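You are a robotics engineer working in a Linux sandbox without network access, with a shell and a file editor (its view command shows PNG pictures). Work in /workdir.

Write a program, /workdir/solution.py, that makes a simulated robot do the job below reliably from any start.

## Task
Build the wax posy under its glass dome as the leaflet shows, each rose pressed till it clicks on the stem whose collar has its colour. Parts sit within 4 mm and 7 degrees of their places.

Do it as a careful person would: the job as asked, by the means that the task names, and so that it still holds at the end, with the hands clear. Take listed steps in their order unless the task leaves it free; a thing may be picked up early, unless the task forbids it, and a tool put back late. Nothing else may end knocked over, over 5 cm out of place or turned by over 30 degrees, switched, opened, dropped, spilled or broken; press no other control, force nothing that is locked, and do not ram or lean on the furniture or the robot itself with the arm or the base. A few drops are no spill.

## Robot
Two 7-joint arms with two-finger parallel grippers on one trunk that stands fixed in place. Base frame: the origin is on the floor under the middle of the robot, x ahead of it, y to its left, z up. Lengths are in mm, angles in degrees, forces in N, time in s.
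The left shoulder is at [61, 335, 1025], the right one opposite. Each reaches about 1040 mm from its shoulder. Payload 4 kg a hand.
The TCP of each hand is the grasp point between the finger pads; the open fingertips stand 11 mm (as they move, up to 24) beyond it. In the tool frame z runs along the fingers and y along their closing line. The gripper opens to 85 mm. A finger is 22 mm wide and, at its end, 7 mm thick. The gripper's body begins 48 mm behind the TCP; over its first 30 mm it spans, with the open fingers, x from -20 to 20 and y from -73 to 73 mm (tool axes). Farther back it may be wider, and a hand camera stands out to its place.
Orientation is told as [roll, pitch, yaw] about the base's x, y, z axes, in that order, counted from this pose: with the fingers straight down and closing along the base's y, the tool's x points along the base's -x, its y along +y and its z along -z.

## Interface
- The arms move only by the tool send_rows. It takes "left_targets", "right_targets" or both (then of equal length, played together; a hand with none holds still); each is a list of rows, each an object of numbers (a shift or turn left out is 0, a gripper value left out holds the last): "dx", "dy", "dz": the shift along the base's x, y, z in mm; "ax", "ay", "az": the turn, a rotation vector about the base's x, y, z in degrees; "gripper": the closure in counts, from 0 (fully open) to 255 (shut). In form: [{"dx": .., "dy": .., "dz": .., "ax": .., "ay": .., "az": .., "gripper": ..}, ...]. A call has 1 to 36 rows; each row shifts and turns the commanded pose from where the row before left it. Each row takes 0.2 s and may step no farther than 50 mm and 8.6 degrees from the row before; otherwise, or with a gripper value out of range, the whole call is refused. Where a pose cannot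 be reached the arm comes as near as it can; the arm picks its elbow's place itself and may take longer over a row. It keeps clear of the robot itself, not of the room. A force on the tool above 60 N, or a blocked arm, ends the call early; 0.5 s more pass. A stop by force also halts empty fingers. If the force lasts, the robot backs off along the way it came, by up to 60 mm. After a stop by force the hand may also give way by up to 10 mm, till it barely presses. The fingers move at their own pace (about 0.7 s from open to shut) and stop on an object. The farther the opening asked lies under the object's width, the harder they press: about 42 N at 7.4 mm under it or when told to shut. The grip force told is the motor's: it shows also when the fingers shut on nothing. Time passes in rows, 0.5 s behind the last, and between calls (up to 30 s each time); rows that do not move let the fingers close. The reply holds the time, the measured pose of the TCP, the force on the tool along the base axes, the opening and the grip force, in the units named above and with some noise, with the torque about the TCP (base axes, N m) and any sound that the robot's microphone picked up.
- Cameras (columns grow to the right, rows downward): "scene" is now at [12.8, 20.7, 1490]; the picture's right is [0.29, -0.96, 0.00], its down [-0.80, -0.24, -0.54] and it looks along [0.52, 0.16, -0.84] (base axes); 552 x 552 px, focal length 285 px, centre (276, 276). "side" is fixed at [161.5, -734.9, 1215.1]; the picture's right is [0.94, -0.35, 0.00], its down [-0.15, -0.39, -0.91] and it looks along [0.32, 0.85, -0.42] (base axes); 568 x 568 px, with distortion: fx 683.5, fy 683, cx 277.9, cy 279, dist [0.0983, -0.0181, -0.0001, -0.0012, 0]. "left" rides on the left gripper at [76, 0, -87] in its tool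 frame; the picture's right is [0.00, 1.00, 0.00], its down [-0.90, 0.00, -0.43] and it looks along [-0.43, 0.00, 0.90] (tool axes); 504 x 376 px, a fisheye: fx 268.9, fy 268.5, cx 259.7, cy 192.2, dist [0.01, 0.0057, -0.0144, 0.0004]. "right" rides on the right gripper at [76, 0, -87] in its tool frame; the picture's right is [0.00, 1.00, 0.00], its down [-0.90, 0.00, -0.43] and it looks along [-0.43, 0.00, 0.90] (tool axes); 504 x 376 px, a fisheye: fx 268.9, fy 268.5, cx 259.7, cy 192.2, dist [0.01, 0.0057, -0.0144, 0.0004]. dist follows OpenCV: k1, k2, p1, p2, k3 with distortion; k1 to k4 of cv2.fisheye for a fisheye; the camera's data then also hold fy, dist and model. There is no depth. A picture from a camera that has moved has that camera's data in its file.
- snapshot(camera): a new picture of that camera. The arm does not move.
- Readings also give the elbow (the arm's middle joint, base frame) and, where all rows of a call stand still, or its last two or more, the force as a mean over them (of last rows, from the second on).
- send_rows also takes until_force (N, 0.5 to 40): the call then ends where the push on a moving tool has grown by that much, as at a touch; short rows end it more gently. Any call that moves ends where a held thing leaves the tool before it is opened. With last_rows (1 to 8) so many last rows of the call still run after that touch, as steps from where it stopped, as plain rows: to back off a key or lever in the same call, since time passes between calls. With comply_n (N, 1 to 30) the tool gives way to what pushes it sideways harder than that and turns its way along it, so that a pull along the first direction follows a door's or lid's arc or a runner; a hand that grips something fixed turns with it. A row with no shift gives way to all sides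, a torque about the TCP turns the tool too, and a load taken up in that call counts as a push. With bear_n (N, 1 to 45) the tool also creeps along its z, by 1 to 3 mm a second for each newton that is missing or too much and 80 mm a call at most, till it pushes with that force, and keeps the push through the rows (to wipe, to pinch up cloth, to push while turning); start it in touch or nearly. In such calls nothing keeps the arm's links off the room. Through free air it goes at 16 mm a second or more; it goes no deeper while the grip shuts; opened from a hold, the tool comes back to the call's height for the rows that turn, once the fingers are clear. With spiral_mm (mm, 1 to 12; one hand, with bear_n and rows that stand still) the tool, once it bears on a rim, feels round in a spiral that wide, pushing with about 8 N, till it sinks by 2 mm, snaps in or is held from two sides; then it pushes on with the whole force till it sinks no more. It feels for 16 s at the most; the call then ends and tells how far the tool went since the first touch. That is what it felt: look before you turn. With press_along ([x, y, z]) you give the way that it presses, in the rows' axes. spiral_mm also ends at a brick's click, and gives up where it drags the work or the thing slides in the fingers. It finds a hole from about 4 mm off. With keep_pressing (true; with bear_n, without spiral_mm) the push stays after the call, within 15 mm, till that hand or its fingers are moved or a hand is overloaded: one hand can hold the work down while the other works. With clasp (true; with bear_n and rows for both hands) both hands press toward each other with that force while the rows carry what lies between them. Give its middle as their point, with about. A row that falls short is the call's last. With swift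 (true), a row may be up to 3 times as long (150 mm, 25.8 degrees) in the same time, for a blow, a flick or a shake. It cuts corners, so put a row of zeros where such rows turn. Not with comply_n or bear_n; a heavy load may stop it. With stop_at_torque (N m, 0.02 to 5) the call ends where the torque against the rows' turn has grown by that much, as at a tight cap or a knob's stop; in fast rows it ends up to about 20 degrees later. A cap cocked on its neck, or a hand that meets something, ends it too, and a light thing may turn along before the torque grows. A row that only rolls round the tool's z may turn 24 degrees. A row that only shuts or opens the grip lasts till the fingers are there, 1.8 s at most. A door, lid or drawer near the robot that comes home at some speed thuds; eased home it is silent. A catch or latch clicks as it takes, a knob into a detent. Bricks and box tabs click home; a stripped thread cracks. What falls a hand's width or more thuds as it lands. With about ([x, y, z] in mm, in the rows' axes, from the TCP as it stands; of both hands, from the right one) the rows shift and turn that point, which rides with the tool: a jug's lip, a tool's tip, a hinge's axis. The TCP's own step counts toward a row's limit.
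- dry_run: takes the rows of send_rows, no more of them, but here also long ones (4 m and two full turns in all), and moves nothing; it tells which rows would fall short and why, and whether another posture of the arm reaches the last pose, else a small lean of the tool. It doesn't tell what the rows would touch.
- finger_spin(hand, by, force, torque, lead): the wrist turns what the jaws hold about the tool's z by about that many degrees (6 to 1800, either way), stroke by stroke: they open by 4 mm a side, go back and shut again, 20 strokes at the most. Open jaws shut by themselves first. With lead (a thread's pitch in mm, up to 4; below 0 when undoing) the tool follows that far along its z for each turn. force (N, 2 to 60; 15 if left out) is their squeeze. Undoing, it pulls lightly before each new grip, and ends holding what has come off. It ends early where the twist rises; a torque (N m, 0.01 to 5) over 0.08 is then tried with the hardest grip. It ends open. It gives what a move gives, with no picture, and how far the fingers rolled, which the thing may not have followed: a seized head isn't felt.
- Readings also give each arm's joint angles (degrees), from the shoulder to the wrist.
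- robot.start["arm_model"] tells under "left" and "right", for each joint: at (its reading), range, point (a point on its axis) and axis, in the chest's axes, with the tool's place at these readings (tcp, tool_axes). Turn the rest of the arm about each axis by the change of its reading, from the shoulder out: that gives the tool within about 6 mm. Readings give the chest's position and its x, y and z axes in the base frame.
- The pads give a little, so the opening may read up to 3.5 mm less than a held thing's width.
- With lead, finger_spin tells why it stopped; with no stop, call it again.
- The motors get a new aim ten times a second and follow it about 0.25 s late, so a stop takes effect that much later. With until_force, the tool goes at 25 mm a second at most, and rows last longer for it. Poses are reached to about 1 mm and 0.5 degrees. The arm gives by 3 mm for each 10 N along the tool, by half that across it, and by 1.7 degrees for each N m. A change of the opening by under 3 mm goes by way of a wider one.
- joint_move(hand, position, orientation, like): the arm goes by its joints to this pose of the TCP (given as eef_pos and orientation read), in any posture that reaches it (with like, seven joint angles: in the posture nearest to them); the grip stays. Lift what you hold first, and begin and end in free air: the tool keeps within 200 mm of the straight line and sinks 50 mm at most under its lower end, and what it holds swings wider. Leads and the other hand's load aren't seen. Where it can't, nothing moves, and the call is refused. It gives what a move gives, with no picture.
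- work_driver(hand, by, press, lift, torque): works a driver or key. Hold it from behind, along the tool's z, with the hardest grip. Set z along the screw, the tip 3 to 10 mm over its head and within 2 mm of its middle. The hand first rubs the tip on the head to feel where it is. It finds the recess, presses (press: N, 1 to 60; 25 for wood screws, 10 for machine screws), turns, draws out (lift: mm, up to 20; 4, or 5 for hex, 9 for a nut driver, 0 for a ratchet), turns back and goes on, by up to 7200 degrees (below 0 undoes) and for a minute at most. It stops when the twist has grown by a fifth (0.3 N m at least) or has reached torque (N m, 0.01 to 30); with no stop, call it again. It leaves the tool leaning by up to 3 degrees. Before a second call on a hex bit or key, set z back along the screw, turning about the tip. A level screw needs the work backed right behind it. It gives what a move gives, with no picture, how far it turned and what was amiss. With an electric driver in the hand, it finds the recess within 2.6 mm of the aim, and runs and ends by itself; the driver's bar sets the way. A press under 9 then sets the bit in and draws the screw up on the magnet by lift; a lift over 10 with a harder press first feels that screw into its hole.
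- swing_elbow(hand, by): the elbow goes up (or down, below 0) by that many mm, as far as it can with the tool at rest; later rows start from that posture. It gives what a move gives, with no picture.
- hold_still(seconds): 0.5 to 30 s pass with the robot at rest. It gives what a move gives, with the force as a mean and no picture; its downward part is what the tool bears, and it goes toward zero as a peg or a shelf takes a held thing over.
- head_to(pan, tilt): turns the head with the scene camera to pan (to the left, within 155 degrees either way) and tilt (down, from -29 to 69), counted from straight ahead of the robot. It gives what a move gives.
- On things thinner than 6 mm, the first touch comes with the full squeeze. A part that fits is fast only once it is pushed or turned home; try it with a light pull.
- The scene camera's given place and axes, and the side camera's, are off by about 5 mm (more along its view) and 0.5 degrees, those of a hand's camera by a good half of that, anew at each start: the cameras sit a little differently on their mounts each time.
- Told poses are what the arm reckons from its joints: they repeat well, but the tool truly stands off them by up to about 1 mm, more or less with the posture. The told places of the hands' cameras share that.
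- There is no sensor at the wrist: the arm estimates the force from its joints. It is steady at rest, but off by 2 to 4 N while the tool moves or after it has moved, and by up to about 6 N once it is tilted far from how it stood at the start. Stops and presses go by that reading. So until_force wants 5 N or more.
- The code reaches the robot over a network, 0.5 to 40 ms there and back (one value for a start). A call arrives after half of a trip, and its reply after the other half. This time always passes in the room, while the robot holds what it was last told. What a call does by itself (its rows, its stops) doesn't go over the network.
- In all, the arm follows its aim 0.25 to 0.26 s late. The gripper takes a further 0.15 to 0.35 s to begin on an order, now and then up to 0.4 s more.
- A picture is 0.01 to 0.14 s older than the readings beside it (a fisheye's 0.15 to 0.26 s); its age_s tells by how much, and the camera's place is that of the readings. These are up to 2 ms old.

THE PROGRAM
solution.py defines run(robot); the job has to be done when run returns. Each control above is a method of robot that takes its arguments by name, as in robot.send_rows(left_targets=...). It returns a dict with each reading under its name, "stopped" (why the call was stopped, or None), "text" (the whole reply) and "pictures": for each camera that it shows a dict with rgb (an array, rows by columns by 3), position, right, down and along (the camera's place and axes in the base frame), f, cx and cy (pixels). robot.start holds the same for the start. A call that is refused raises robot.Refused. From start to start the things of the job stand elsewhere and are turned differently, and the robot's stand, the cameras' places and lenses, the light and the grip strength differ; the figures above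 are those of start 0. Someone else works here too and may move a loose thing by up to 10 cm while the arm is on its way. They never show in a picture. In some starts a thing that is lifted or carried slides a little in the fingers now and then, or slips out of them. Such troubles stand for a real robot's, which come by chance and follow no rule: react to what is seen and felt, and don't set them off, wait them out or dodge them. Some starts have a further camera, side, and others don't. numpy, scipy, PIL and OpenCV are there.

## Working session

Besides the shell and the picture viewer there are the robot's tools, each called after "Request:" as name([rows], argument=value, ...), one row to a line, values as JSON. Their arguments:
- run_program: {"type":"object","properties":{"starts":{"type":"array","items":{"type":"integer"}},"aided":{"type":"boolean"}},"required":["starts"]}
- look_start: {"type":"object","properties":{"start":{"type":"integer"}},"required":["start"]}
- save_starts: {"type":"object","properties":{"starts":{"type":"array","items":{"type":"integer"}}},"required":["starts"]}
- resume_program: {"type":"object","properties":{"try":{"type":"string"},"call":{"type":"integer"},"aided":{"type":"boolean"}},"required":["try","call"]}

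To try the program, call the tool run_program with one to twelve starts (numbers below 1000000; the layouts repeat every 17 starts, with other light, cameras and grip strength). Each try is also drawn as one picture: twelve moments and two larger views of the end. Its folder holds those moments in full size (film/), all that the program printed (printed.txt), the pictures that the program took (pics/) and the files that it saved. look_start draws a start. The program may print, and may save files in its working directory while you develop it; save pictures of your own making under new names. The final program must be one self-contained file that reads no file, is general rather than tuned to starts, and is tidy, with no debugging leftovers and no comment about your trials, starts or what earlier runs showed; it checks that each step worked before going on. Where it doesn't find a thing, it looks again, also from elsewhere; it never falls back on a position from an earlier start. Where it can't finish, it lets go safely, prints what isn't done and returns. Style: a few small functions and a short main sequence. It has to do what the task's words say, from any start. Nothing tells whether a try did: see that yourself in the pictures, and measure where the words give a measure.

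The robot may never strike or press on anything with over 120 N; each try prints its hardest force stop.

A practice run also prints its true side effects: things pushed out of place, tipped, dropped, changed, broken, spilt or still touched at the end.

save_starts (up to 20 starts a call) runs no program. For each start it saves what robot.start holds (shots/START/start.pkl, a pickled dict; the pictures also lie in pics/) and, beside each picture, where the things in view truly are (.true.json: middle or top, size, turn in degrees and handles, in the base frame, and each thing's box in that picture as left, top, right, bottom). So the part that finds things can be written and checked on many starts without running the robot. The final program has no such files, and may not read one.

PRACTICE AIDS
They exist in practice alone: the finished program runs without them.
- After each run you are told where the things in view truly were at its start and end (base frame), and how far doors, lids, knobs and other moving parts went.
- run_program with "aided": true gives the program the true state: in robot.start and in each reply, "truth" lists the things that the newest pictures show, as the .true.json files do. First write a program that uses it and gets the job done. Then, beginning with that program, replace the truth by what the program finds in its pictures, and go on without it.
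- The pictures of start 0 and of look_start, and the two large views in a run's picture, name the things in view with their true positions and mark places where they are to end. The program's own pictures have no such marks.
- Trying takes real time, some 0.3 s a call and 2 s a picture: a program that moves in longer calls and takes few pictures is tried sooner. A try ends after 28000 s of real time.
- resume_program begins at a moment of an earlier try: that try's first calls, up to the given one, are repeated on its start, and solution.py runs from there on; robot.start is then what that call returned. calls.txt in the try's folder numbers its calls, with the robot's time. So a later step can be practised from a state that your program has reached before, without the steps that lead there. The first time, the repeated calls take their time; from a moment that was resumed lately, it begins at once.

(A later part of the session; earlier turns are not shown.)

Request:
run_program(starts=[0,3,12,14], aided=true)

```text
start 0: the program ran to its end; ended at 3784 s after 3350 calls; force stops 0; side effects: none; picture: runs/013_start0/film.png
truly, at the start (base frame, mm): green stem holder middle [296.0, 169.0, 756.0], turned -112.0 degrees; short stem middle [459.0, -21.0, 771.0], turned -90.0 degrees; medium stem middle [459.0, -101.0, 777.0], turned -90.0 degrees; long stem middle [459.0, -61.0, 784.0], turned -90.0 degrees; tall stem middle [459.0, -141.0, 798.0], turned -90.0 degrees; wax leaf middle [614.0, -176.0, 743.0], turned -28.0 degrees; wax leaf middle [298.0, -172.0, 743.0], turned 12.0 degrees; wax leaf middle [334.0, -186.0, 743.0], turned 94.0 degrees; glass dome middle [400.0, 353.0, 831.0], turned 123.0 degrees; yellow wax rose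 middle [499.0, -200.0, 757.0], turned -104.0 degrees; red wax rose middle [334.0, 13.0, 757.0], turned -61.0 degrees; pink wax rose middle [344.0, -129.0, 767.0], turned 18.0 degrees; white wax rose middle [368.0, -63.0, 767.0], turned 138.0 degrees; leaflet middle [634.0, 70.0, 888.0], turned -90.0 degrees; walnut base middle [450.0, 100.0, 753.0], turned -90.0 degrees; stem rest middle [459.0, -81.0, 752.0], turned -90.0 degrees
truly, at the end (base frame, mm): green stem holder middle [450.0, 99.0, 774.0], turned 148.0 degrees; short stem middle [435.0, 75.0, 785.0], turned -121.0 degrees; medium stem middle [437.0, 125.0, 791.0], turned -122.0 degrees; long stem middle [475.0, 107.0, 769.0], turned -45.0 degrees; tall stem middle [458.0, -140.0, 798.0], turned -90.0 degrees; wax leaf middle [469.0, 64.0, 787.0], turned -152.0 degrees; wax leaf middle [472.0, 133.0, 787.0], turned -32.0 degrees; wax leaf middle [411.0, 101.0, 787.0], turned 88.0 degrees; glass dome middle [400.0, 353.0, 831.0], turned 123.0 degrees; yellow wax rose middle [499.0, -200.0, 757.0], turned -104.0 degrees; red wax rose middle [334.0, 13.0, 757.0], turned -61.0 degrees; pink wax rose middle [344.0, -129.0, 767.0], turned 18.0 degrees; white wax rose middle [368.0, -63.0, 767.0], turned 138.0 degrees; red collar middle [330.0, 620.0, 747.0], turned -76.0 degrees; brass wick pin middle [520.0, 617.0, 807.0], turned -90.0 degrees; black centring cap middle [425.0, 595.0, 748.0], turned -99.0 degrees
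Starting over, as the holder is no longer held.
Starting over, as the leaf is not where it was.
Starting over, as the leaf is not where it was.
Starting over, as the leaf is not where it was.
Starting over, as the leaf is not where it was.
Starting over, as the leaf is not where it was.
Starting over, as the leaf is not where it was.
Starting over, as the leaf is not where it was.
Starting over, as the leaf is not where it was.
Starting over, as the leaf is not where it was.
Starting over, as the leaf is not where it was.
Starting over, as the leaf is not where it was.
Starting over, as the pink stem is not in its seat.
Starting over, as the pink stem is not found.
Starting over, as the pink stem is not found.
Starting over, as the pink stem is not found.
Starting over, as the pink stem is not found.
Starting over, as the pink stem is not found.
Starting over, as the pink stem is not found.
Starting over, as the pink stem is not found.
Starting over, as the pink stem is not found.
Starting over, as the pink stem is not found.
Not done: pink stem, white stem, yellow rose, red rose, pink rose, white rose, dome
t=3784

start 3: the program ran to its end; ended at 2502 s after 2124 calls; force stops 0; side effects: none; picture: runs/013_start3/film.png
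truly, at the start (base frame, mm): green stem holder middle [446.0, 239.0, 756.0], turned 47.0 degrees; short stem middle [614.0, -61.0, 771.0], turned -90.0 degrees; medium stem middle [614.0, -141.0, 777.0], turned -90.0 degrees; long stem middle [614.0, -101.0, 784.0], turned -90.0 degrees; tall stem middle [615.0, -181.0, 798.0], turned -90.0 degrees; wax leaf middle [470.0, 35.0, 743.0], turned 117.0 degrees; wax leaf middle [478.0, 141.0, 743.0], turned -11.0 degrees; wax leaf middle [809.0, -286.0, 740.0], turned -174.0 degrees; glass dome middle [629.0, 332.0, 831.0], turned -141.0 degrees; yellow wax rose middle [464.0, -110.0, 767.0], turned 133.0 degrees; red wax rose middle [535.0, -249.0, 757.0], turned -126.0 degrees; pink wax rose middle [601.0, -262.0, 757.0], turned 174.0 degrees; white wax rose middle [679.0, -256.0, 757.0], turned -69.0 degrees; rose rest middle [518.0, -132.0, 749.0], turned -92.0 degrees; stem rest middle [614.0, -121.0, 752.0], turned -90.0 degrees; leaf rest middle [675.0, -135.0, 751.0], turned -90.0 degrees
truly, at the end (base frame, mm): green stem holder middle [600.0, 49.0, 774.0], turned 30.0 degrees; short stem middle [614.0, -61.0, 771.0], turned -90.0 degrees; medium stem middle [614.0, -141.0, 777.0], turned -90.0 degrees; long stem middle [614.0, -101.0, 784.0], turned -90.0 degrees; tall stem middle [615.0, -181.0, 798.0], turned -90.0 degrees; wax leaf middle [470.0, 35.0, 743.0], turned 117.0 degrees; wax leaf middle [620.0, 83.0, 788.0], turned -32.0 degrees; wax leaf middle [809.0, -286.0, 740.0], turned -174.0 degrees; glass dome middle [629.0, 332.0, 831.0], turned -141.0 degrees; yellow wax rose middle [464.0, -110.0, 767.0], turned 133.0 degrees; red wax rose middle [535.0, -249.0, 757.0], turned -126.0 degrees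; pink wax rose middle [601.0, -262.0, 757.0], turned 174.0 degrees; white wax rose middle [679.0, -256.0, 757.0], turned -69.0 degrees; red collar middle [480.0, 570.0, 747.0], turned -76.0 degrees; black centring cap middle [575.0, 545.0, 748.0], turned -99.0 degrees; brass wick pin middle [670.0, 567.0, 807.0], turned -90.0 degrees
Starting over, as the leaf is not where it was.
Starting over, as the leaf is not where it was.
Starting over, as the leaf is not where it was.
Starting over, as the leaf is not where it was.
Starting over, as the leaf is not where it was.
Starting over, as the leaf is not where it was.
Starting over, as the leaf is not where it was.
Starting over, as the leaf is not where it was.
Starting over, as the leaf is not where it was.
Starting over, as the leaf is not where it was.
Starting over, as the leaf is not where it was.
Starting over, as the leaf is not where it was.
Starting over, as the leaf is not where it was.
Starting over, as the leaf is not where it was.
Starting over, as the leaf is not where it was.
Starting over, as the leaf is not where it was.
Starting over, as the leaf is not where it was.
Starting over, as the leaf is not where it was.
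Starting over, as the leaf is not where it was.
Starting over, as the leaf is not where it was.
Starting over, as the leaf is not where it was.
Starting over, as the leaf is not where it was.
Not done: leaf, leaf, yellow stem, red stem, pink stem, white stem, yellow rose, red rose, pink rose, white rose, dome
t=2502

start 12: the program ran to its end; ended at 981 s after 774 calls; force stops 0; side effects: none; picture: runs/013_start12/film.png
truly, at the start (base frame, mm): green stem holder middle [343.0, 192.0, 756.0], turned -85.0 degrees; short stem middle [460.0, -85.0, 771.0], turned -90.0 degrees; medium stem middle [460.0, -165.0, 777.0], turned -90.0 degrees; long stem middle [460.0, -125.0, 784.0], turned -90.0 degrees; tall stem middle [460.0, -205.0, 798.0], turned -90.0 degrees; wax leaf middle [415.0, 175.0, 743.0], turned 115.0 degrees; wax leaf middle [486.0, 184.0, 743.0], turned -20.0 degrees; wax leaf middle [633.0, -220.0, 743.0], turned 1.0 degrees; glass dome middle [473.0, 384.0, 831.0], turned -143.0 degrees; yellow wax rose middle [285.0, -120.0, 755.0], turned 161.0 degrees; red wax rose middle [374.0, -62.0, 757.0], turned 85.0 degrees; pink wax rose middle [351.0, -246.0, 757.0], turned -122.0 degrees; white wax rose middle [312.0, 68.0, 757.0], turned -93.0 degrees; leaf rest middle [525.0, -135.0, 751.0], turned -90.0 degrees; stem rest middle [460.0, -145.0, 752.0], turned -90.0 degrees; rose rest middle [359.0, -139.0, 749.0], turned -84.0 degrees
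truly, at the end (base frame, mm): green stem holder middle [343.0, 192.0, 756.0], turned -85.0 degrees; short stem middle [460.0, -85.0, 771.0], turned -90.0 degrees; medium stem middle [460.0, -165.0, 777.0], turned -90.0 degrees; long stem middle [460.0, -125.0, 784.0], turned -90.0 degrees; tall stem middle [460.0, -205.0, 798.0], turned -90.0 degrees; wax leaf middle [415.0, 175.0, 743.0], turned 115.0 degrees; wax leaf middle [486.0, 184.0, 743.0], turned -20.0 degrees; wax leaf middle [633.0, -220.0, 743.0], turned 1.0 degrees; glass dome middle [473.0, 384.0, 831.0], turned -143.0 degrees; yellow wax rose middle [285.0, -120.0, 755.0], turned 161.0 degrees; red wax rose middle [374.0, -62.0, 757.0], turned 85.0 degrees; pink wax rose middle [351.0, -246.0, 757.0], turned -122.0 degrees; white wax rose middle [312.0, 68.0, 757.0], turned -93.0 degrees; red collar middle [330.0, 570.0, 747.0], turned -76.0 degrees; brass wick pin middle [520.0, 567.0, 807.0], turned -90.0 degrees; black centring cap middle [425.0, 545.0, 748.0], turned -99.0 degrees
Starting over, as the holder is not where it was.
Starting over, as the holder is not where it was.
Starting over, as the holder is not where it was.
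Starting over, as the holder is not where it was.
Starting over, as the holder is not where it was.
Starting over, as the holder is not where it was.
Starting over, as the holder is not where it was.
Starting over, as the holder is not where it was.
Starting over, as the holder is not where it was.
Not done: holder, leaf, leaf, leaf, yellow stem, red stem, pink stem, white stem, yellow rose, red rose, pink rose, white rose, dome
t=981

start 14: the program ran to its end; ended at 2136 s after 1697 calls; force stops 0; side effects: none; picture: runs/013_start14/film.png
truly, at the start (base frame, mm): green stem holder middle [441.0, 55.0, 756.0], turned 170.0 degrees; short stem middle [600.0, -121.0, 771.0], turned -98.0 degrees; medium stem middle [588.0, -200.0, 777.0], turned -98.0 degrees; long stem middle [594.0, -160.0, 784.0], turned -98.0 degrees; tall stem middle [582.0, -239.0, 798.0], turned -98.0 degrees; wax leaf middle [479.0, -81.0, 743.0], turned 131.0 degrees; wax leaf middle [620.0, 153.0, 743.0], turned 80.0 degrees; wax leaf middle [550.0, 129.0, 743.0], turned 117.0 degrees; glass dome middle [585.0, 293.0, 831.0], turned 98.0 degrees; yellow wax rose middle [615.0, -317.0, 757.0], turned -58.0 degrees; red wax rose middle [507.0, -288.0, 757.0], turned 111.0 degrees; pink wax rose middle [431.0, -223.0, 767.0], turned 12.0 degrees; white wax rose middle [434.0, -75.0, 757.0], turned 22.0 degrees; rose rest middle [481.0, -186.0, 749.0], turned -93.0 degrees; stem rest middle [591.0, -180.0, 752.0], turned -98.0 degrees; leaf rest middle [675.0, -185.0, 751.0], turned -90.0 degrees
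truly, at the end (base frame, mm): green stem holder middle [599.0, 3.0, 779.0], turned 152.0 degrees; short stem middle [600.0, -121.0, 771.0], turned -98.0 degrees; medium stem middle [588.0, -200.0, 777.0], turned -98.0 degrees; long stem middle [594.0, -160.0, 784.0], turned -98.0 degrees; tall stem middle [582.0, -239.0, 798.0], turned -98.0 degrees; wax leaf middle [479.0, -81.0, 743.0], turned 131.0 degrees; wax leaf middle [620.0, 153.0, 743.0], turned 80.0 degrees; wax leaf middle [550.0, 129.0, 743.0], turned 117.0 degrees; glass dome middle [585.0, 293.0, 831.0], turned 98.0 degrees; yellow wax rose middle [615.0, -317.0, 757.0], turned -58.0 degrees; red wax rose middle [507.0, -288.0, 757.0], turned 111.0 degrees; pink wax rose middle [431.0, -223.0, 767.0], turned 12.0 degrees; white wax rose middle [434.0, -75.0, 757.0], turned 22.0 degrees; red collar middle [480.0, 520.0, 747.0], turned -76.0 degrees; black centring cap middle [575.0, 495.0, 748.0], turned -99.0 degrees; brass wick pin middle [670.0, 517.0, 807.0], turned -90.0 degrees
Starting over, as the right arm fell short.
Starting over, as the holder is not found.
Starting over, as the holder is not found.
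Starting over, as the holder is not found.
Starting over, as the holder is not found.
Starting over, as the holder is not found.
Starting over, as the holder is not found.
Starting over, as the holder is not found.
Starting over, as the holder is not found.
Not done: holder, leaf, leaf, leaf, yellow stem, red stem, pink stem, white stem, yellow rose, red rose, pink rose, white rose, dome
t=2136
```

```bash
cd /workdir && ls runs | tail -20 && wc -l src/*.py dev/hook.py && cat src/60_job.py
```

```text
011_start3
011_start4
011_start5
011_start6
011_start7
011_start8
012_start10
012_start11
012_start12
012_start13
012_start14
012_start15
012_start16
012_start20
012_start27
012_start9
013_start0
013_start12
013_start14
013_start3
   89 src/10_geometry.py
   95 src/15_shapes.py
  201 src/20_vision.py
   97 src/30_arm.py
  195 src/40_scene.py
   98 src/45_map.py
  154 src/50_plan.py
  311 src/60_job.py
   72 dev/hook.py
 1312 total
# ---------------------------------------------------------------- looking round

class World:
    def __init__(self, robot):
        self.arms = [Arm(robot, 'left'), Arm(robot, 'right')]
        self.busy = self.table = None
        self.base, leaves = Base(), []
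        holder = Holder(self.base)
        leaves += [Leaf(holder, leaves) for _ in SLOTS]
        stems = [Stem(holder, colour) for colour in STEMS]
        self.steps = [[holder], leaves, *([part] for part in stems + [*map(Rose, stems, STEMS), Dome(self.base)])]
        self.parts = [self.base] + sum(self.steps, [])


def travel(world, arm, goal):
    load = apply(arm.hold, arm.part.corners) if arm.part else np.zeros((0, 3))
    way = Room(world, arm.part).route(arm, arm.pose, goal, arm.opening, load)
    if way is None:
        raise Mishap(f'the {arm.side} arm has no free way')
    arm.go(*way, step=25 if arm.part else 40)
    arm.raise_elbow()


def use(world, arm):
    """Clears the table's air for this arm, or of both arms."""
    if world.busy not in (None, arm):
        if world.table:
            travel(world, world.busy, world.busy.parking)
        else:
            world.busy.go(moved(world.busy.pose, max(0, 1030 - world.busy.pose[2, 3]) * UP), world.busy.parking)
            world.busy.raise_elbow()
    world.busy = arm


def look_from(world, arm, spot, pitch):
    """A picture from high over the table, with the camera as nearly on the robot's side as the wrist allows."""
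    use(world, arm)
    yaw = heading(arm.span(pose(hand_turn(0, pitch), spot))) + 25 * arm.sign
    goal = pose(hand_turn(yaw if yaw * arm.sign > 0 else 0, pitch), spot)
    travel(world, arm, goal) if world.table else arm.go(goal)
    return arm.look()


def find_base(world):
    for y in (50, 250, -100):
        views = [look_from(world, world.arms[0], [350, y, 1050], -10)]
        found = best_first(match for height in range(640, 860, 20)
                           for match in recognise(world.base, views, height, lambda spots: spots[:, 0] < 800))
        if found and found[0][0] > world.base.least:
            return found[0][1]
    raise Mishap('the base is nowhere to be seen')


def sweep(world, back):
    """Pictures of the whole kit from both hands, with the fingers opened differently in each."""
    views = []
    for arm, offsets in zip(world.arms, ((325, 275, 155, 105), (25, -25, -125, -175, -275, -325))):
        for i, (offset, opening) in enumerate(zip(offsets, (85, 60, 40, 25, 10, 85))):
            steep = i % 4 in (0, 3)
            arm.grip(opening)
            spot = world.base.pose[:3, 3] + [-back - 20 * steep, offset, 260]
            views.append(look_from(world, arm, spot, 0 if steep else -20))
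    return views


def best_match(world, part, views, near=lambda spots: True):
    """Where the views show the part, leaving out the places of the other parts."""
    def allowed(spots):
        free = np.linalg.norm(spots[:, None] - marks, axis=2).min(1) > 20
        return free & world.table.holds(spots) & near(spots)

    marks = [apply(other.pose, other.mark) for other in world.parts
             if other is world.base or other is not part and other.pose is not None and other.colour == part.colour]
    for score, T in recognise(part, views, world.table.height, allowed):
        if score > part.least and allowed(apply(T, [part.mark]))[0]:
            return T


def survey(world):
    """Finds every loose part; looks again from other places while one is missing."""
    if world.table is None:
        for arm in (*world.arms, None):
            use(world, arm)
        world.base.pose = find_base(world)
    loose, views = [part for part in world.parts[1:] if not part.done], []
    for part in loose:
        part.views = []
    for back in (50, 130, 10):
        views += sweep(world, back)
        if world.table is None:
            for arm in world.arms:
                calibrate(arm, [view for view in views if view.arm is arm])
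            for reach in (16, 8):
                world.base.pose = fit(BASE_SHAPE, world.base.pose, views, [9, 9, 9, 0, 0, 0], reach=reach)[0]
        world.table = Table(views, world.base.pose)
        for part in loose:
            part.pose = None
        for part in loose:
            part.pose = best_match(world, part, views)
        world.table.add_strangers(world.parts)
        if all(part.pose is not None for part in loose):
            return


# ---------------------------------------------------------------- taking a part

def choose(world, parts):
    """The best way to take one of these parts that the arm can really go."""
    for direct in (True, False):
        ways = merge(*(plans(world, part, direct) for part in parts), key=lambda way: way[0].cost)
        for plan, waypoints in islice(ways, 25):
            use(world, plan.arm)
            if plan.arm.reaches(waypoints):
                return plan
    raise Mishap(f'there is no way to take the {parts[0].name}')


def still_there(world, part, views):
    """Finds the part in the newest views and tells whether it lies as it was thought to."""
    before, mark = part.pose, apply(part.pose, part.mark)
    moved_away = presence(part, before, views[-1:]) < 0.15
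    part.views = views[-1:] if moved_away else (part.views + views[-1:])[-4:]
    if not moved_away and len(views) < 2:
        return True
    T = best_match(world, part, part.views, lambda spots: np.linalg.norm(spots - mark, axis=1) < (160 if moved_away else 25))
    if T is None:
        raise Mishap(f'the {part.name} is not where it was')
    T = settle(part, T, part.views[-2:], reach=4)[1]
    part.pose = min((T @ pose(rot(z=spin)) for spin in (part.spins if len(part.turns) > 1 else [0])),
                    key=lambda T: angle(T[:3, 0], before[:3, 0]))
    return np.linalg.norm(apply(part.pose, part.mark) - mark) < 6 and np.linalg.norm(rotvec(before[:3, :3].T @ part.pose[:3, :3])) < 12


def take(world, plan):
    """Looks at the part twice on the way down and grips it; tells whether it is held."""
    arm, part, views = plan.arm, plan.part, []
    local, room = inverse(part.pose) @ plan.hand, Room(world, part)
    aside = max((moved(plan.hand, 70 * UP + shift * plan.hand[:3, 1]) for shift in (35, -35, 0)),
                key=lambda T: min(room.gap(arm, T, plan.opening, load=np.zeros((0, 3))), 10) - 99 * (arm.strain(T) > 1))
    arm.grip(plan.opening)
    travel(world, arm, aside)
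    for stop in (moved(plan.hand, 35 * UP), None):
        views.append(arm.look())
        if not still_there(world, part, views):
            return False
        if stop is not None:
            arm.go(moved(stop, 35 * UP), stop)
    grasp = fitted(Room(world, part), arm, part, part.pose @ local, plan.opening)
    if grasp is None:
        return False
    arm.go(moved(grasp[0], 35 * UP), moved(grasp[0], 6 * UP), grasp[0], step=20)
    arm.grip(0)
    if abs(arm.opening - part.width) < 3.5 or not plan.direct and arm.opening > 3:
        arm.part, arm.hold, arm.held_at = part, inverse(grasp[0]) @ part.pose, arm.opening
        part.pose, part.views = None, []
        return True
    let_go(arm, plan.opening, 70)
    return False


def let_go(arm, opening, rise):
    arm.part = None
    arm.grip(opening)
    arm.go(moved(arm.pose, rise * UP), step=20)


# ---------------------------------------------------------------- putting it in its seat

PROBES = ((0, 0), (0, 0), (2, 0), (-2, 0), (0, 2), (0, -2), (3.5, 0), (-3.5, 0))


def measure_hold(arm, view):
    """Corrects how the part sits between the fingers, where it may have slid or turned."""
    part = arm.part
    pivot = pose(p=apply(arm.hold, part.grip))
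    step = 260 / np.linalg.norm(part.corners - part.grip, axis=1).max()
    fits = []
    for n in range(-4, 5):
        guess = pivot @ pose(rot(y=n * step)) @ inverse(pivot) @ arm.hold
        T, share = fit(part.held_shape, guess, [view], [2.5, 0.7, 2.5, 1.5, 4, 2], pivot, in_hand=True)
        fits.append((share - 0.015 * abs(n), T))
    share, T = best_first(fits)[0]
    if share > 0.25:
        arm.hold = T


def aim(arm, number, height):
    """Looks at the seat and the held part and brings the one over the other; returns the hand's pose when it is in."""
    part = arm.part
    for _ in range(3):
        view = arm.look()
        if not part.support.refresh([view]):
            raise Mishap(f'the {part.support.name} is not where it was')
        measure_hold(arm, view)
        hand = part.seats()[number] @ inverse(arm.hold)
        arm.go(moved(hand, height * UP), step=15)
        change = inverse(view.hand) @ arm.pose
        if np.linalg.norm(change[:3, 3]) < 4 and np.linalg.norm(rotvec(change[:3, :3])) < 3:
            break
    return hand


def feel_down(arm, part, hand):
    """Lowers the hand in small steps until it is held up or the part clicks; returns how far over its goal it stays."""
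    arm.heard, level = '', arm.pose[2, 3]
    while level > hand[2, 3] - part.press and arm.pose[2, 3] - level < part.give and 'snap' not in arm.heard:
        arm.send([{'dz': -2.5}])
        level -= 2.5
    reached = arm.pose[2, 3]
    arm.send([{'dz': 0.8 * max(0, reached - level)}])
    return reached - hand[2, 3]


def insert(arm, hand):
    """Tells whether the part went home. A rose that is on its stem but has not clicked is let settle and pressed again."""
    part = arm.part
    arm.go(moved(hand, (part.depth + 7) * UP), moved(hand, (part.depth + 3) * UP), step=20)
    entered = feel_down(arm, part, hand) < part.depth - 4.5
    for _ in range(2):
        if entered and part.press and 'snap' not in arm.heard:
            arm.grip(part.width + 9)
            arm.go(moved(hand, 2 * UP))
            arm.grip(0)
            feel_down(arm, part, hand)
    return 'snap' in arm.heard if part.press else entered


def put(world, arm):
    """Carries the held part to its seat, sets it in and checks that it stands there."""
    part, room = arm.part, Room(world)
    for _, number, hand in seatings(room, arm, part, arm.hold, arm.pose)[:6]:
        way = room.route(arm, arm.pose, moved(hand, part.hovers[0] * UP), arm.opening, apply(arm.hold, part.corners))
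        if way and arm.reaches(way + [hand]):
            break
    else:
        raise Mishap(f'the {part.name} cannot be brought to its seat')
    travel(world, arm, way[-1])
    for probe in PROBES:
        for height in part.hovers:
            arm.go(moved(hand, height * UP), step=15)
            hand = aim(arm, number, height)
        if insert(arm, moved(hand, rot(z=heading(hand[:3, 0])) @ [*probe, 0])):
            break
        arm.go(moved(arm.pose, 10 * UP))
    else:
        raise Mishap(f'the {part.name} does not go in')
    part.pose = seat = part.seats()[number]
    let_go(arm, part.width + 9, 40)
    views = [arm.look()]
    part.done = part.refresh(views) and presence(part, part.pose, views) > 0.3 and np.linalg.norm(apply(part.pose, part.mark) - apply(seat, part.mark)) < 8
    if not part.done:
        raise Mishap(f'the {part.name} is not in its seat')


def lay_down(world, arm):
    """Lays the held part on a free spot of the table."""
    part, room = arm.part, Room(world)
    for hand in islice(lay_downs(world, room, arm, part, arm.hold, arm.pose), 12):
        way = room.route(arm, arm.pose, moved(hand, 25 * UP), arm.opening, apply(arm.hold, part.corners))
        if way and arm.reaches(way + [hand]):
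            travel(world, arm, way[-1])
            feel_down(arm, part, moved(hand, part.press * UP))
            break
    part.pose = arm.pose @ arm.hold
    let_go(arm, arm.opening + 12, 70)


# ---------------------------------------------------------------- the job

def recover(world):
    """Frees the hand after a mishap and looks round again."""
    arm = world.busy
    if arm.part and arm.opening > arm.held_at - 5:
        lay_down(world, arm)
    else:
        let_go(arm, 50, 40)
    survey(world)


def install(world, parts):
    """Brings these parts to their seats, starting over after each mishap; tells whether all are there."""
    confused = False
    for _ in range(10 * len(parts)):
        try:
            if confused:
                recover(world)
            confused = False
            loose = [part for part in parts if not part.done and part.pose is not None]
            if not loose:
                raise Mishap(f'the {parts[0].name} is not found')
            plan = choose(world, loose)
            if take(world, plan):
                put(world, plan.arm) if plan.direct else lay_down(world, plan.arm)
        except Mishap as mishap:
            print(f'Starting over, as {mishap}.')
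            confused = True
        if all(part.done for part in parts):
            return True
    return False


def run(robot):
    world = World(robot)
    try:
        survey(world)
        all(install(world, parts) for parts in world.steps)
        use(world, None)
    except Mishap as mishap:
        print(f'Giving up, as {mishap}.')
    missing = [part.name for part in world.parts[1:] if not part.done]
    print('Not done: ' + ', '.join(missing) if missing else 'The posy stands under its dome.')
```

```bash
cd /workdir && cat dev/hook.py && cat dev/h.py
```

```text
# ======================================================== development hooks
import pickle, sys, time, traceback, inspect
_run = run
def run(robot):
    LOG, F, S = [], open('trace.txt', 'w'), dict(t=0., truth=[], W=None, n=0)
    np.set_printoptions(suppress=True, linewidth=220, precision=1)
    G = globals()
    def note(*a): print('%6.1f' % S['t'], *a, file=F, flush=True)
    def six(T): return np.r_[T[:3, 3], rotvec(T[:3, :3])]
    def where(): return '<'.join([f.function for f in inspect.stack(0)[2:9] if f.function not in ('w', 'run', '<genexpr>', '<lambda>')][:3])
    NAMES = {'base': 'walnut base', 'holder': 'green stem holder', 'leaf': 'wax leaf', 'dome': 'glass dome', 'yellow stem': 'short stem', 'red stem': 'medium stem', 'pink stem': 'long stem', 'white stem': 'tall stem', **{c + ' rose': c + ' wax rose' for c in STEMS}}
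    def err(part, T):
        if T is None: return 'None'
        c = apply(T, (0, 6, 24) if part.name == 'leaf' else (0, 0, part.corners[:, 2].max() / 2))
        s = 'at %s tilt %.0f' % (c, angle(T[:3, 2], UP)) + (' yaw %.0f' % heading(T[:3, 0]) if part.name in ('leaf', 'holder') else '')
        tr = [t for t in S['truth'] if t['name'] == NAMES[part.name]]
        if tr:
            t = min(tr, key=lambda t: np.linalg.norm(c - t['centre'])); s += ' ERR %s true tilt %s yaw %s' % (c - t['centre'], t['tilt'], t['yaw'])
        return s
    class Spy:
        Refused, start = robot.Refused, robot.start
        def __getattr__(self, name):
            def call(**k):
                r = getattr(robot, name)(**k); S['t'] = r.get('clock', S['t'])
                if r.get('truth') is not None and name == 'snapshot': S['truth'] = r['truth']
                if name == 'snapshot': S['pic'] = r['pictures'][k['camera']]
                if name == 'dry_run' and 'every row is in reach' not in r['text']: note('   dry', r['text'][:300].replace('\n', ' | '))
                if name == 'send_rows':
                    x = {a: b for a, b in r.items() if not a.startswith(('left_', 'right_', 'chest', 'head', 'stops so far')) and a not in ('clock', 'text', 'pictures', 'truth') and b}
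                    if x: note('   reply', str(x)[:400])
                    S['last'] = r
                if name == 'swing_elbow': note('   elbow', round(k['by']))
                return r
            return call
    def wrap_(owner, name, after, before=None):
        f = getattr(owner, name) if owner else G[name]
        def w(*a, **k):
            pre = before(*a, **k) if before else None
            t0 = time.process_time(); r = f(*a, **k); S['cpu'] = time.process_time() - t0; after(r, pre, *a, **k); return r
        setattr(owner, name, w) if owner else G.__setitem__(name, w)
    def looked(v, pre, arm):
        v.n = len(LOG); W = S['W']
        LOG.append(dict(tag=where(), cam=arm.side, pic=S['pic'], pose=arm.pose, opening=arm.opening, truth=S['truth'], mount=arm.mount, t=S['t'], table=arm.table_colour,
                        part=arm.part and W.parts.index(arm.part), hold=arm.hold, poses=[p.pose for p in W.parts], done=[p.done for p in W.parts]))
        if 'sweep' not in where(): note('  look', v.n, where(), arm.course(arm.pose), 'j', np.int32(arm.joints))
    wrap_(Arm, 'look', looked)
    wrap_(World, '__init__', lambda r, p, w, *a: S.__setitem__('W', w))
    def surveyed(r, p, W):
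        S['truth'] = [t for l in LOG[-10:] for t in l['truth']]
        note('SURVEY table %.1f' % W.table.height, 'mounts', [six(a.mount) for a in W.arms], 'cpu %.0f' % S['cpu'])
        for q in W.parts: note('    ', q.name, err(q, q.pose))
    wrap_(None, 'survey', surveyed)
    wrap_(None, 'choose', lambda p, _, W, parts: note('PLAN', p.part.name, p.arm.side, 'direct' if p.direct else 'ROUGH', 'cost %.1f' % p.cost, p.arm.course(p.hand), 'open %.0f' % p.opening, 'lean %.0f' % angle(-p.hand[:3, 2], p.part.pose[:3, 2]), 'cpu %.1f' % S['cpu']))
    def still(r, p, W, part, views):
        if len(views) > 1 or not r: note('  still', r, err(part, part.pose), 'score %.2f' % settle(part, part.pose, part.views[-2:], 3)[0])
    wrap_(None, 'still_there', still)
    wrap_(None, 'take', lambda r, p, W, plan: note('  take', r, 'opening', plan.arm.opening, 'F', S['last'].get(plan.arm.side + '_ft_force')))
    def fitted_(r, p, *a, **k): S.setdefault('shares', []).append(r[1]); S['shares'] = S['shares'][-9:]
    wrap_(None, 'fit', fitted_)
    wrap_(None, 'measure_hold', lambda r, pre, arm, view: note('  hold', 'share %.2f' % max(S['shares']), 'moved', apply(arm.hold, arm.part.grip) - apply(pre, arm.part.grip), rotvec(arm.hold[:3, :3] @ pre[:3, :3].T), err(arm.part, view.hand @ arm.hold)), lambda arm, view: arm.hold)
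    wrap_(Part, 'refresh', lambda r, pre, part, views: note('  refresh', part.name, 'share %.2f' % S['shares'][-1], 'presence %.2f' % presence(part, part.pose, views), 'moved', part.pose[:3, 3] - pre[:3, 3], err(part, part.pose)), lambda part, views: part.pose)
    wrap_(None, 'feel_down', lambda r, pre, arm, part, hand: note('  feel left %.1f of %d' % (r, part.depth), 'xy', arm.pose[:2, 3] - hand[:2, 3], arm.heard, 'F', S['last'].get(arm.side + '_ft_force')))
    wrap_(None, 'lay_down', lambda r, pre, W, arm: note('  laid down', arm.course(arm.pose)))
    wrap_(Mishap, '__init__', lambda r, p, e, text: note('MISHAP', text, where(), S['W'].busy and (S['W'].busy.course(S['W'].busy.pose), np.int32(S['W'].busy.joints))))
    try:
        _run(Spy())
    except Exception:
        note(traceback.format_exc()); print(traceback.format_exc()[-600:])
    finally:
        print('t=%.0f' % S['t']); pickle.dump(LOG, open('log.pkl', 'wb'))
"offline harness: loads src/*.py (without the main part) and logged pictures"
import glob,pickle,sys,time,types,os
os.chdir('/workdir'); sys.path.insert(0,'/workdir/dev')
_src=''.join(open(f).read() for f in sorted(glob.glob('/workdir/src/*.py')))
open('/tmp/all.py','w').write(_src)
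exec(compile(_src,'/tmp/all.py','exec'))
from geo import save,gam,scatter
np.set_printoptions(suppress=True,linewidth=200,precision=2)
class FakeArm:
    def __init__(s,side): s.side=side; s.mount=np.eye(4); s.table_colour=None; s.sign=1 if side=='left' else -1; s.shoulder=np.array([61.,335*s.sign,1025]); s.held=None
def load(run,tags=None,arms=None):
    L=pickle.load(open(f'/workdir/runs/{run}/log.pkl','rb')); arms=arms or {s:FakeArm(s) for s in ('left','right')}; V=[]
    for i,l in enumerate(L):
        if 'pic' not in l: continue
        A=arms[l['cam']]
        if 'read' in l:
            r=l['read']; s=l['cam']; A.pose=pose(Rotation.from_euler('xyz',r[s+'_orientation'],degrees=True).as_matrix()@FINGERS_DOWN,r[s+'_eef_pos']); A.opening=r[s+'_opening']
        else: A.pose=l['pose']; A.opening=l['opening']
        if tags and l['tag'] not in tags and A.table_colour is not None: continue
        v=View(A,l['pic']); v.tag=l['tag']; v.truth=l.get('truth') or []; v.i=i; v.run=run; v.log=l
        if not tags or l['tag'] in tags: V.append(v)
    return V
SURVEYS=[f'011_start{i}' for i in range(9)]+[f'012_start{i}' for i in (9,10,11,12,13,14,15,16,20,27)]
def truths(V):
    "all things seen in any of the views"
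    out=[]
    for v in V:
        for t in v.truth:
            if not any(t['name']==o['name'] and np.linalg.norm(np.subtract(t['centre'],o['centre']))<8 for o in out): out.append(t)
    return out
def draw(view,items,half=60,S=5,centre=None,g=0.7,edges=True):
    "items: (shape, world pose); zoomed crop with outline points (red) and found edges (cyan)"
    if centre is None:
        sh,T=items[0]; sh=sh(view) if callable(sh) else sh; centre=apply(T,np.vstack([p.corners for p in sh])).mean(0)
    u,v=view.pixels(centre).round().astype(int); x0,y0=u-half,v-half
    im=cv2.warpAffine(gam(view.rgb,g),np.array([[S,0,-x0*S+(S-1)/2],[0,S,-y0*S+(S-1)/2]],float),(int(2*half*S),int(2*half*S)),flags=cv2.INTER_CUBIC)
    for sh,T in items:
        for piece,pts,nrm in outline(view,sh(view) if callable(sh) else sh,T):
            colour=piece.colour
            px=view.pixels(apply(T,pts)); off,w=find_edges(view,colour,px,nrm,3)
            for p,n,o,k in zip(px,nrm,off,w):
                q=(p-[x0,y0])*S+(S-1)/2; cv2.circle(im,tuple((q*16).astype(int)),16,(255,0,0),-1,cv2.LINE_AA,4)
                if k>0 and edges: q=q+o*n*S; cv2.circle(im,tuple((q*16).astype(int)),14,(0,255,255),-1,cv2.LINE_AA,4)
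    return np.ascontiguousarray(im[::-1,::-1])
def text(im,t): cv2.putText(im,str(t),(5,16),0,0.5,(255,255,0)); return im
PAINT=dict(table=(40,60,160),white=(255,255,255),green=(0,110,0),leaf=(80,255,80),yellow=(255,255,0),wood=(230,170,110),walnut=(120,60,20),pink=(255,120,200),red=(255,0,0))
def paint(v):
    im=np.zeros(v.rgb.shape,np.uint8)
    for k,c in PAINT.items(): im[v.masks[k]>0]=c
    return np.ascontiguousarray(im[::-1,::-1])
def six(T): return np.r_[T[:3,3],rotvec(T[:3,:3])]
def tune(make,x0,cases,sd,rounds=4,reach=8,verbose=True):
    "make(x)->shape; cases: dicts(views,guess,spread,in_hand); finds the dimensions x that fit all cases"
    x=np.array(x0,float); x0=x.copy(); sd=np.broadcast_to(np.array(sd,float),x.shape)+1e-5; n=len(x)
    def dist(view,corners,T,px):
        P=view.pixels(apply(T,corners)); o=cv2.convexHull(P.astype(np.float32),returnPoints=False)[:,0]; P=P[np.r_[o,o[0]]]
        d=np.diff(P,axis=0); ok=np.linalg.norm(d,axis=1)>1e-6; N=unit(d[:,::-1]*[1,-1])[ok]; return (px@N.T-(P[:-1][ok]*N).sum(1)).max(1)
    for it in range(rounds):
        H=np.diag(sd**-2); g=-(x-x0)/sd**2; allr=[]; qs=[]
        for c in cases:
            sh=make(x); T,q=fit(sh,c['guess'],c['views'],c['spread'],reach=reach,in_hand=c.get('in_hand',False)); c['T']=T; c['q']=q; qs.append(q)
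            J=[];R=[];Wt=[]
            for v in c['views']:
                F=v.hand if c.get('in_hand') else np.eye(4); get=lambda x:(lambda s:s(v) if callable(s) else s)(make(x))
                S0=get(x); Sx=[get(x+0.01*e) for e in np.eye(n)]
                for piece,pts,nrm in outline(v,S0,F@T):
                    colour=piece.colour; k=[p is piece for p in S0].index(True)
                    px=v.pixels(apply(F@T,pts)); off,w=find_edges(v,colour,px,nrm,3); e=px+off[:,None]*nrm
                    r=dist(v,S0[k][1],F@T,e)
                    J.append(np.array([r-dist(v,s[k][1],F@T,e) for s in Sx]+[r-dist(v,S0[k][1],F@nudged(T,0.01*d),e) for d in np.eye(6)]).T*100); R.append(r); Wt.append(w)
            if not J: continue
            J,R,Wt=map(np.concatenate,(J,R,Wt)); allr.append(R[Wt>0]); Wt=Wt/(1+(R/(1.5 if it<rounds-2 else 0.8))**2)**2
            A=J.T*Wt@J; b=J.T@(Wt*R); sp=np.array(c['spread'],float)+1e-4
            A[n:,n:]+=np.diag(sp**-2); b[n:]-=six(inverse(c['guess'])@T)/sp**2; K=A[:n,n:]@np.linalg.inv(A[n:,n:])
            H=H+A[:n,:n]-K@A[n:,:n]; g=g+b[:n]-K@b[n:]
        x=x+np.linalg.solve(H,g); r=np.concatenate(allr)
        if verbose: print('x',x.round(2).tolist(),'mad',np.median(abs(r)).round(3),'q',np.mean(qs).round(2),flush=True)
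    if verbose: print('sd',np.sqrt(np.diag(np.linalg.inv(H))).round(2))
    return x
def nudged(T,change): return T@pose(rot(*change[3:]),change[:3])
def calib(V,n=99):
    out={}
    for A in {v.arm for v in V}:
        W=[v for v in V if v.arm is A and v.tag not in ('start',) and not any(k in v.tag for k in ('held','over','in','own')) or v.arm is A and v.tag=='fing'][:n]
        if not W: continue
        T,q=max((fit(pad_shape,pose(p=g),W[:2],[3,3,3,.3,.3,.3],reach=8,in_hand=True) for g in ([0,0,0],[3,0,3],[-3,0,-3],[0,3,0],[0,-3,0])),key=lambda r:r[1])
        A.mount=inverse(T)@A.mount
        T,q=fit(pad_shape,np.eye(4),W,[1,1,1,.3,.3,.3],reach=3,in_hand=True); A.mount=inverse(T)@A.mount; out[A.side]=q
    return out
```

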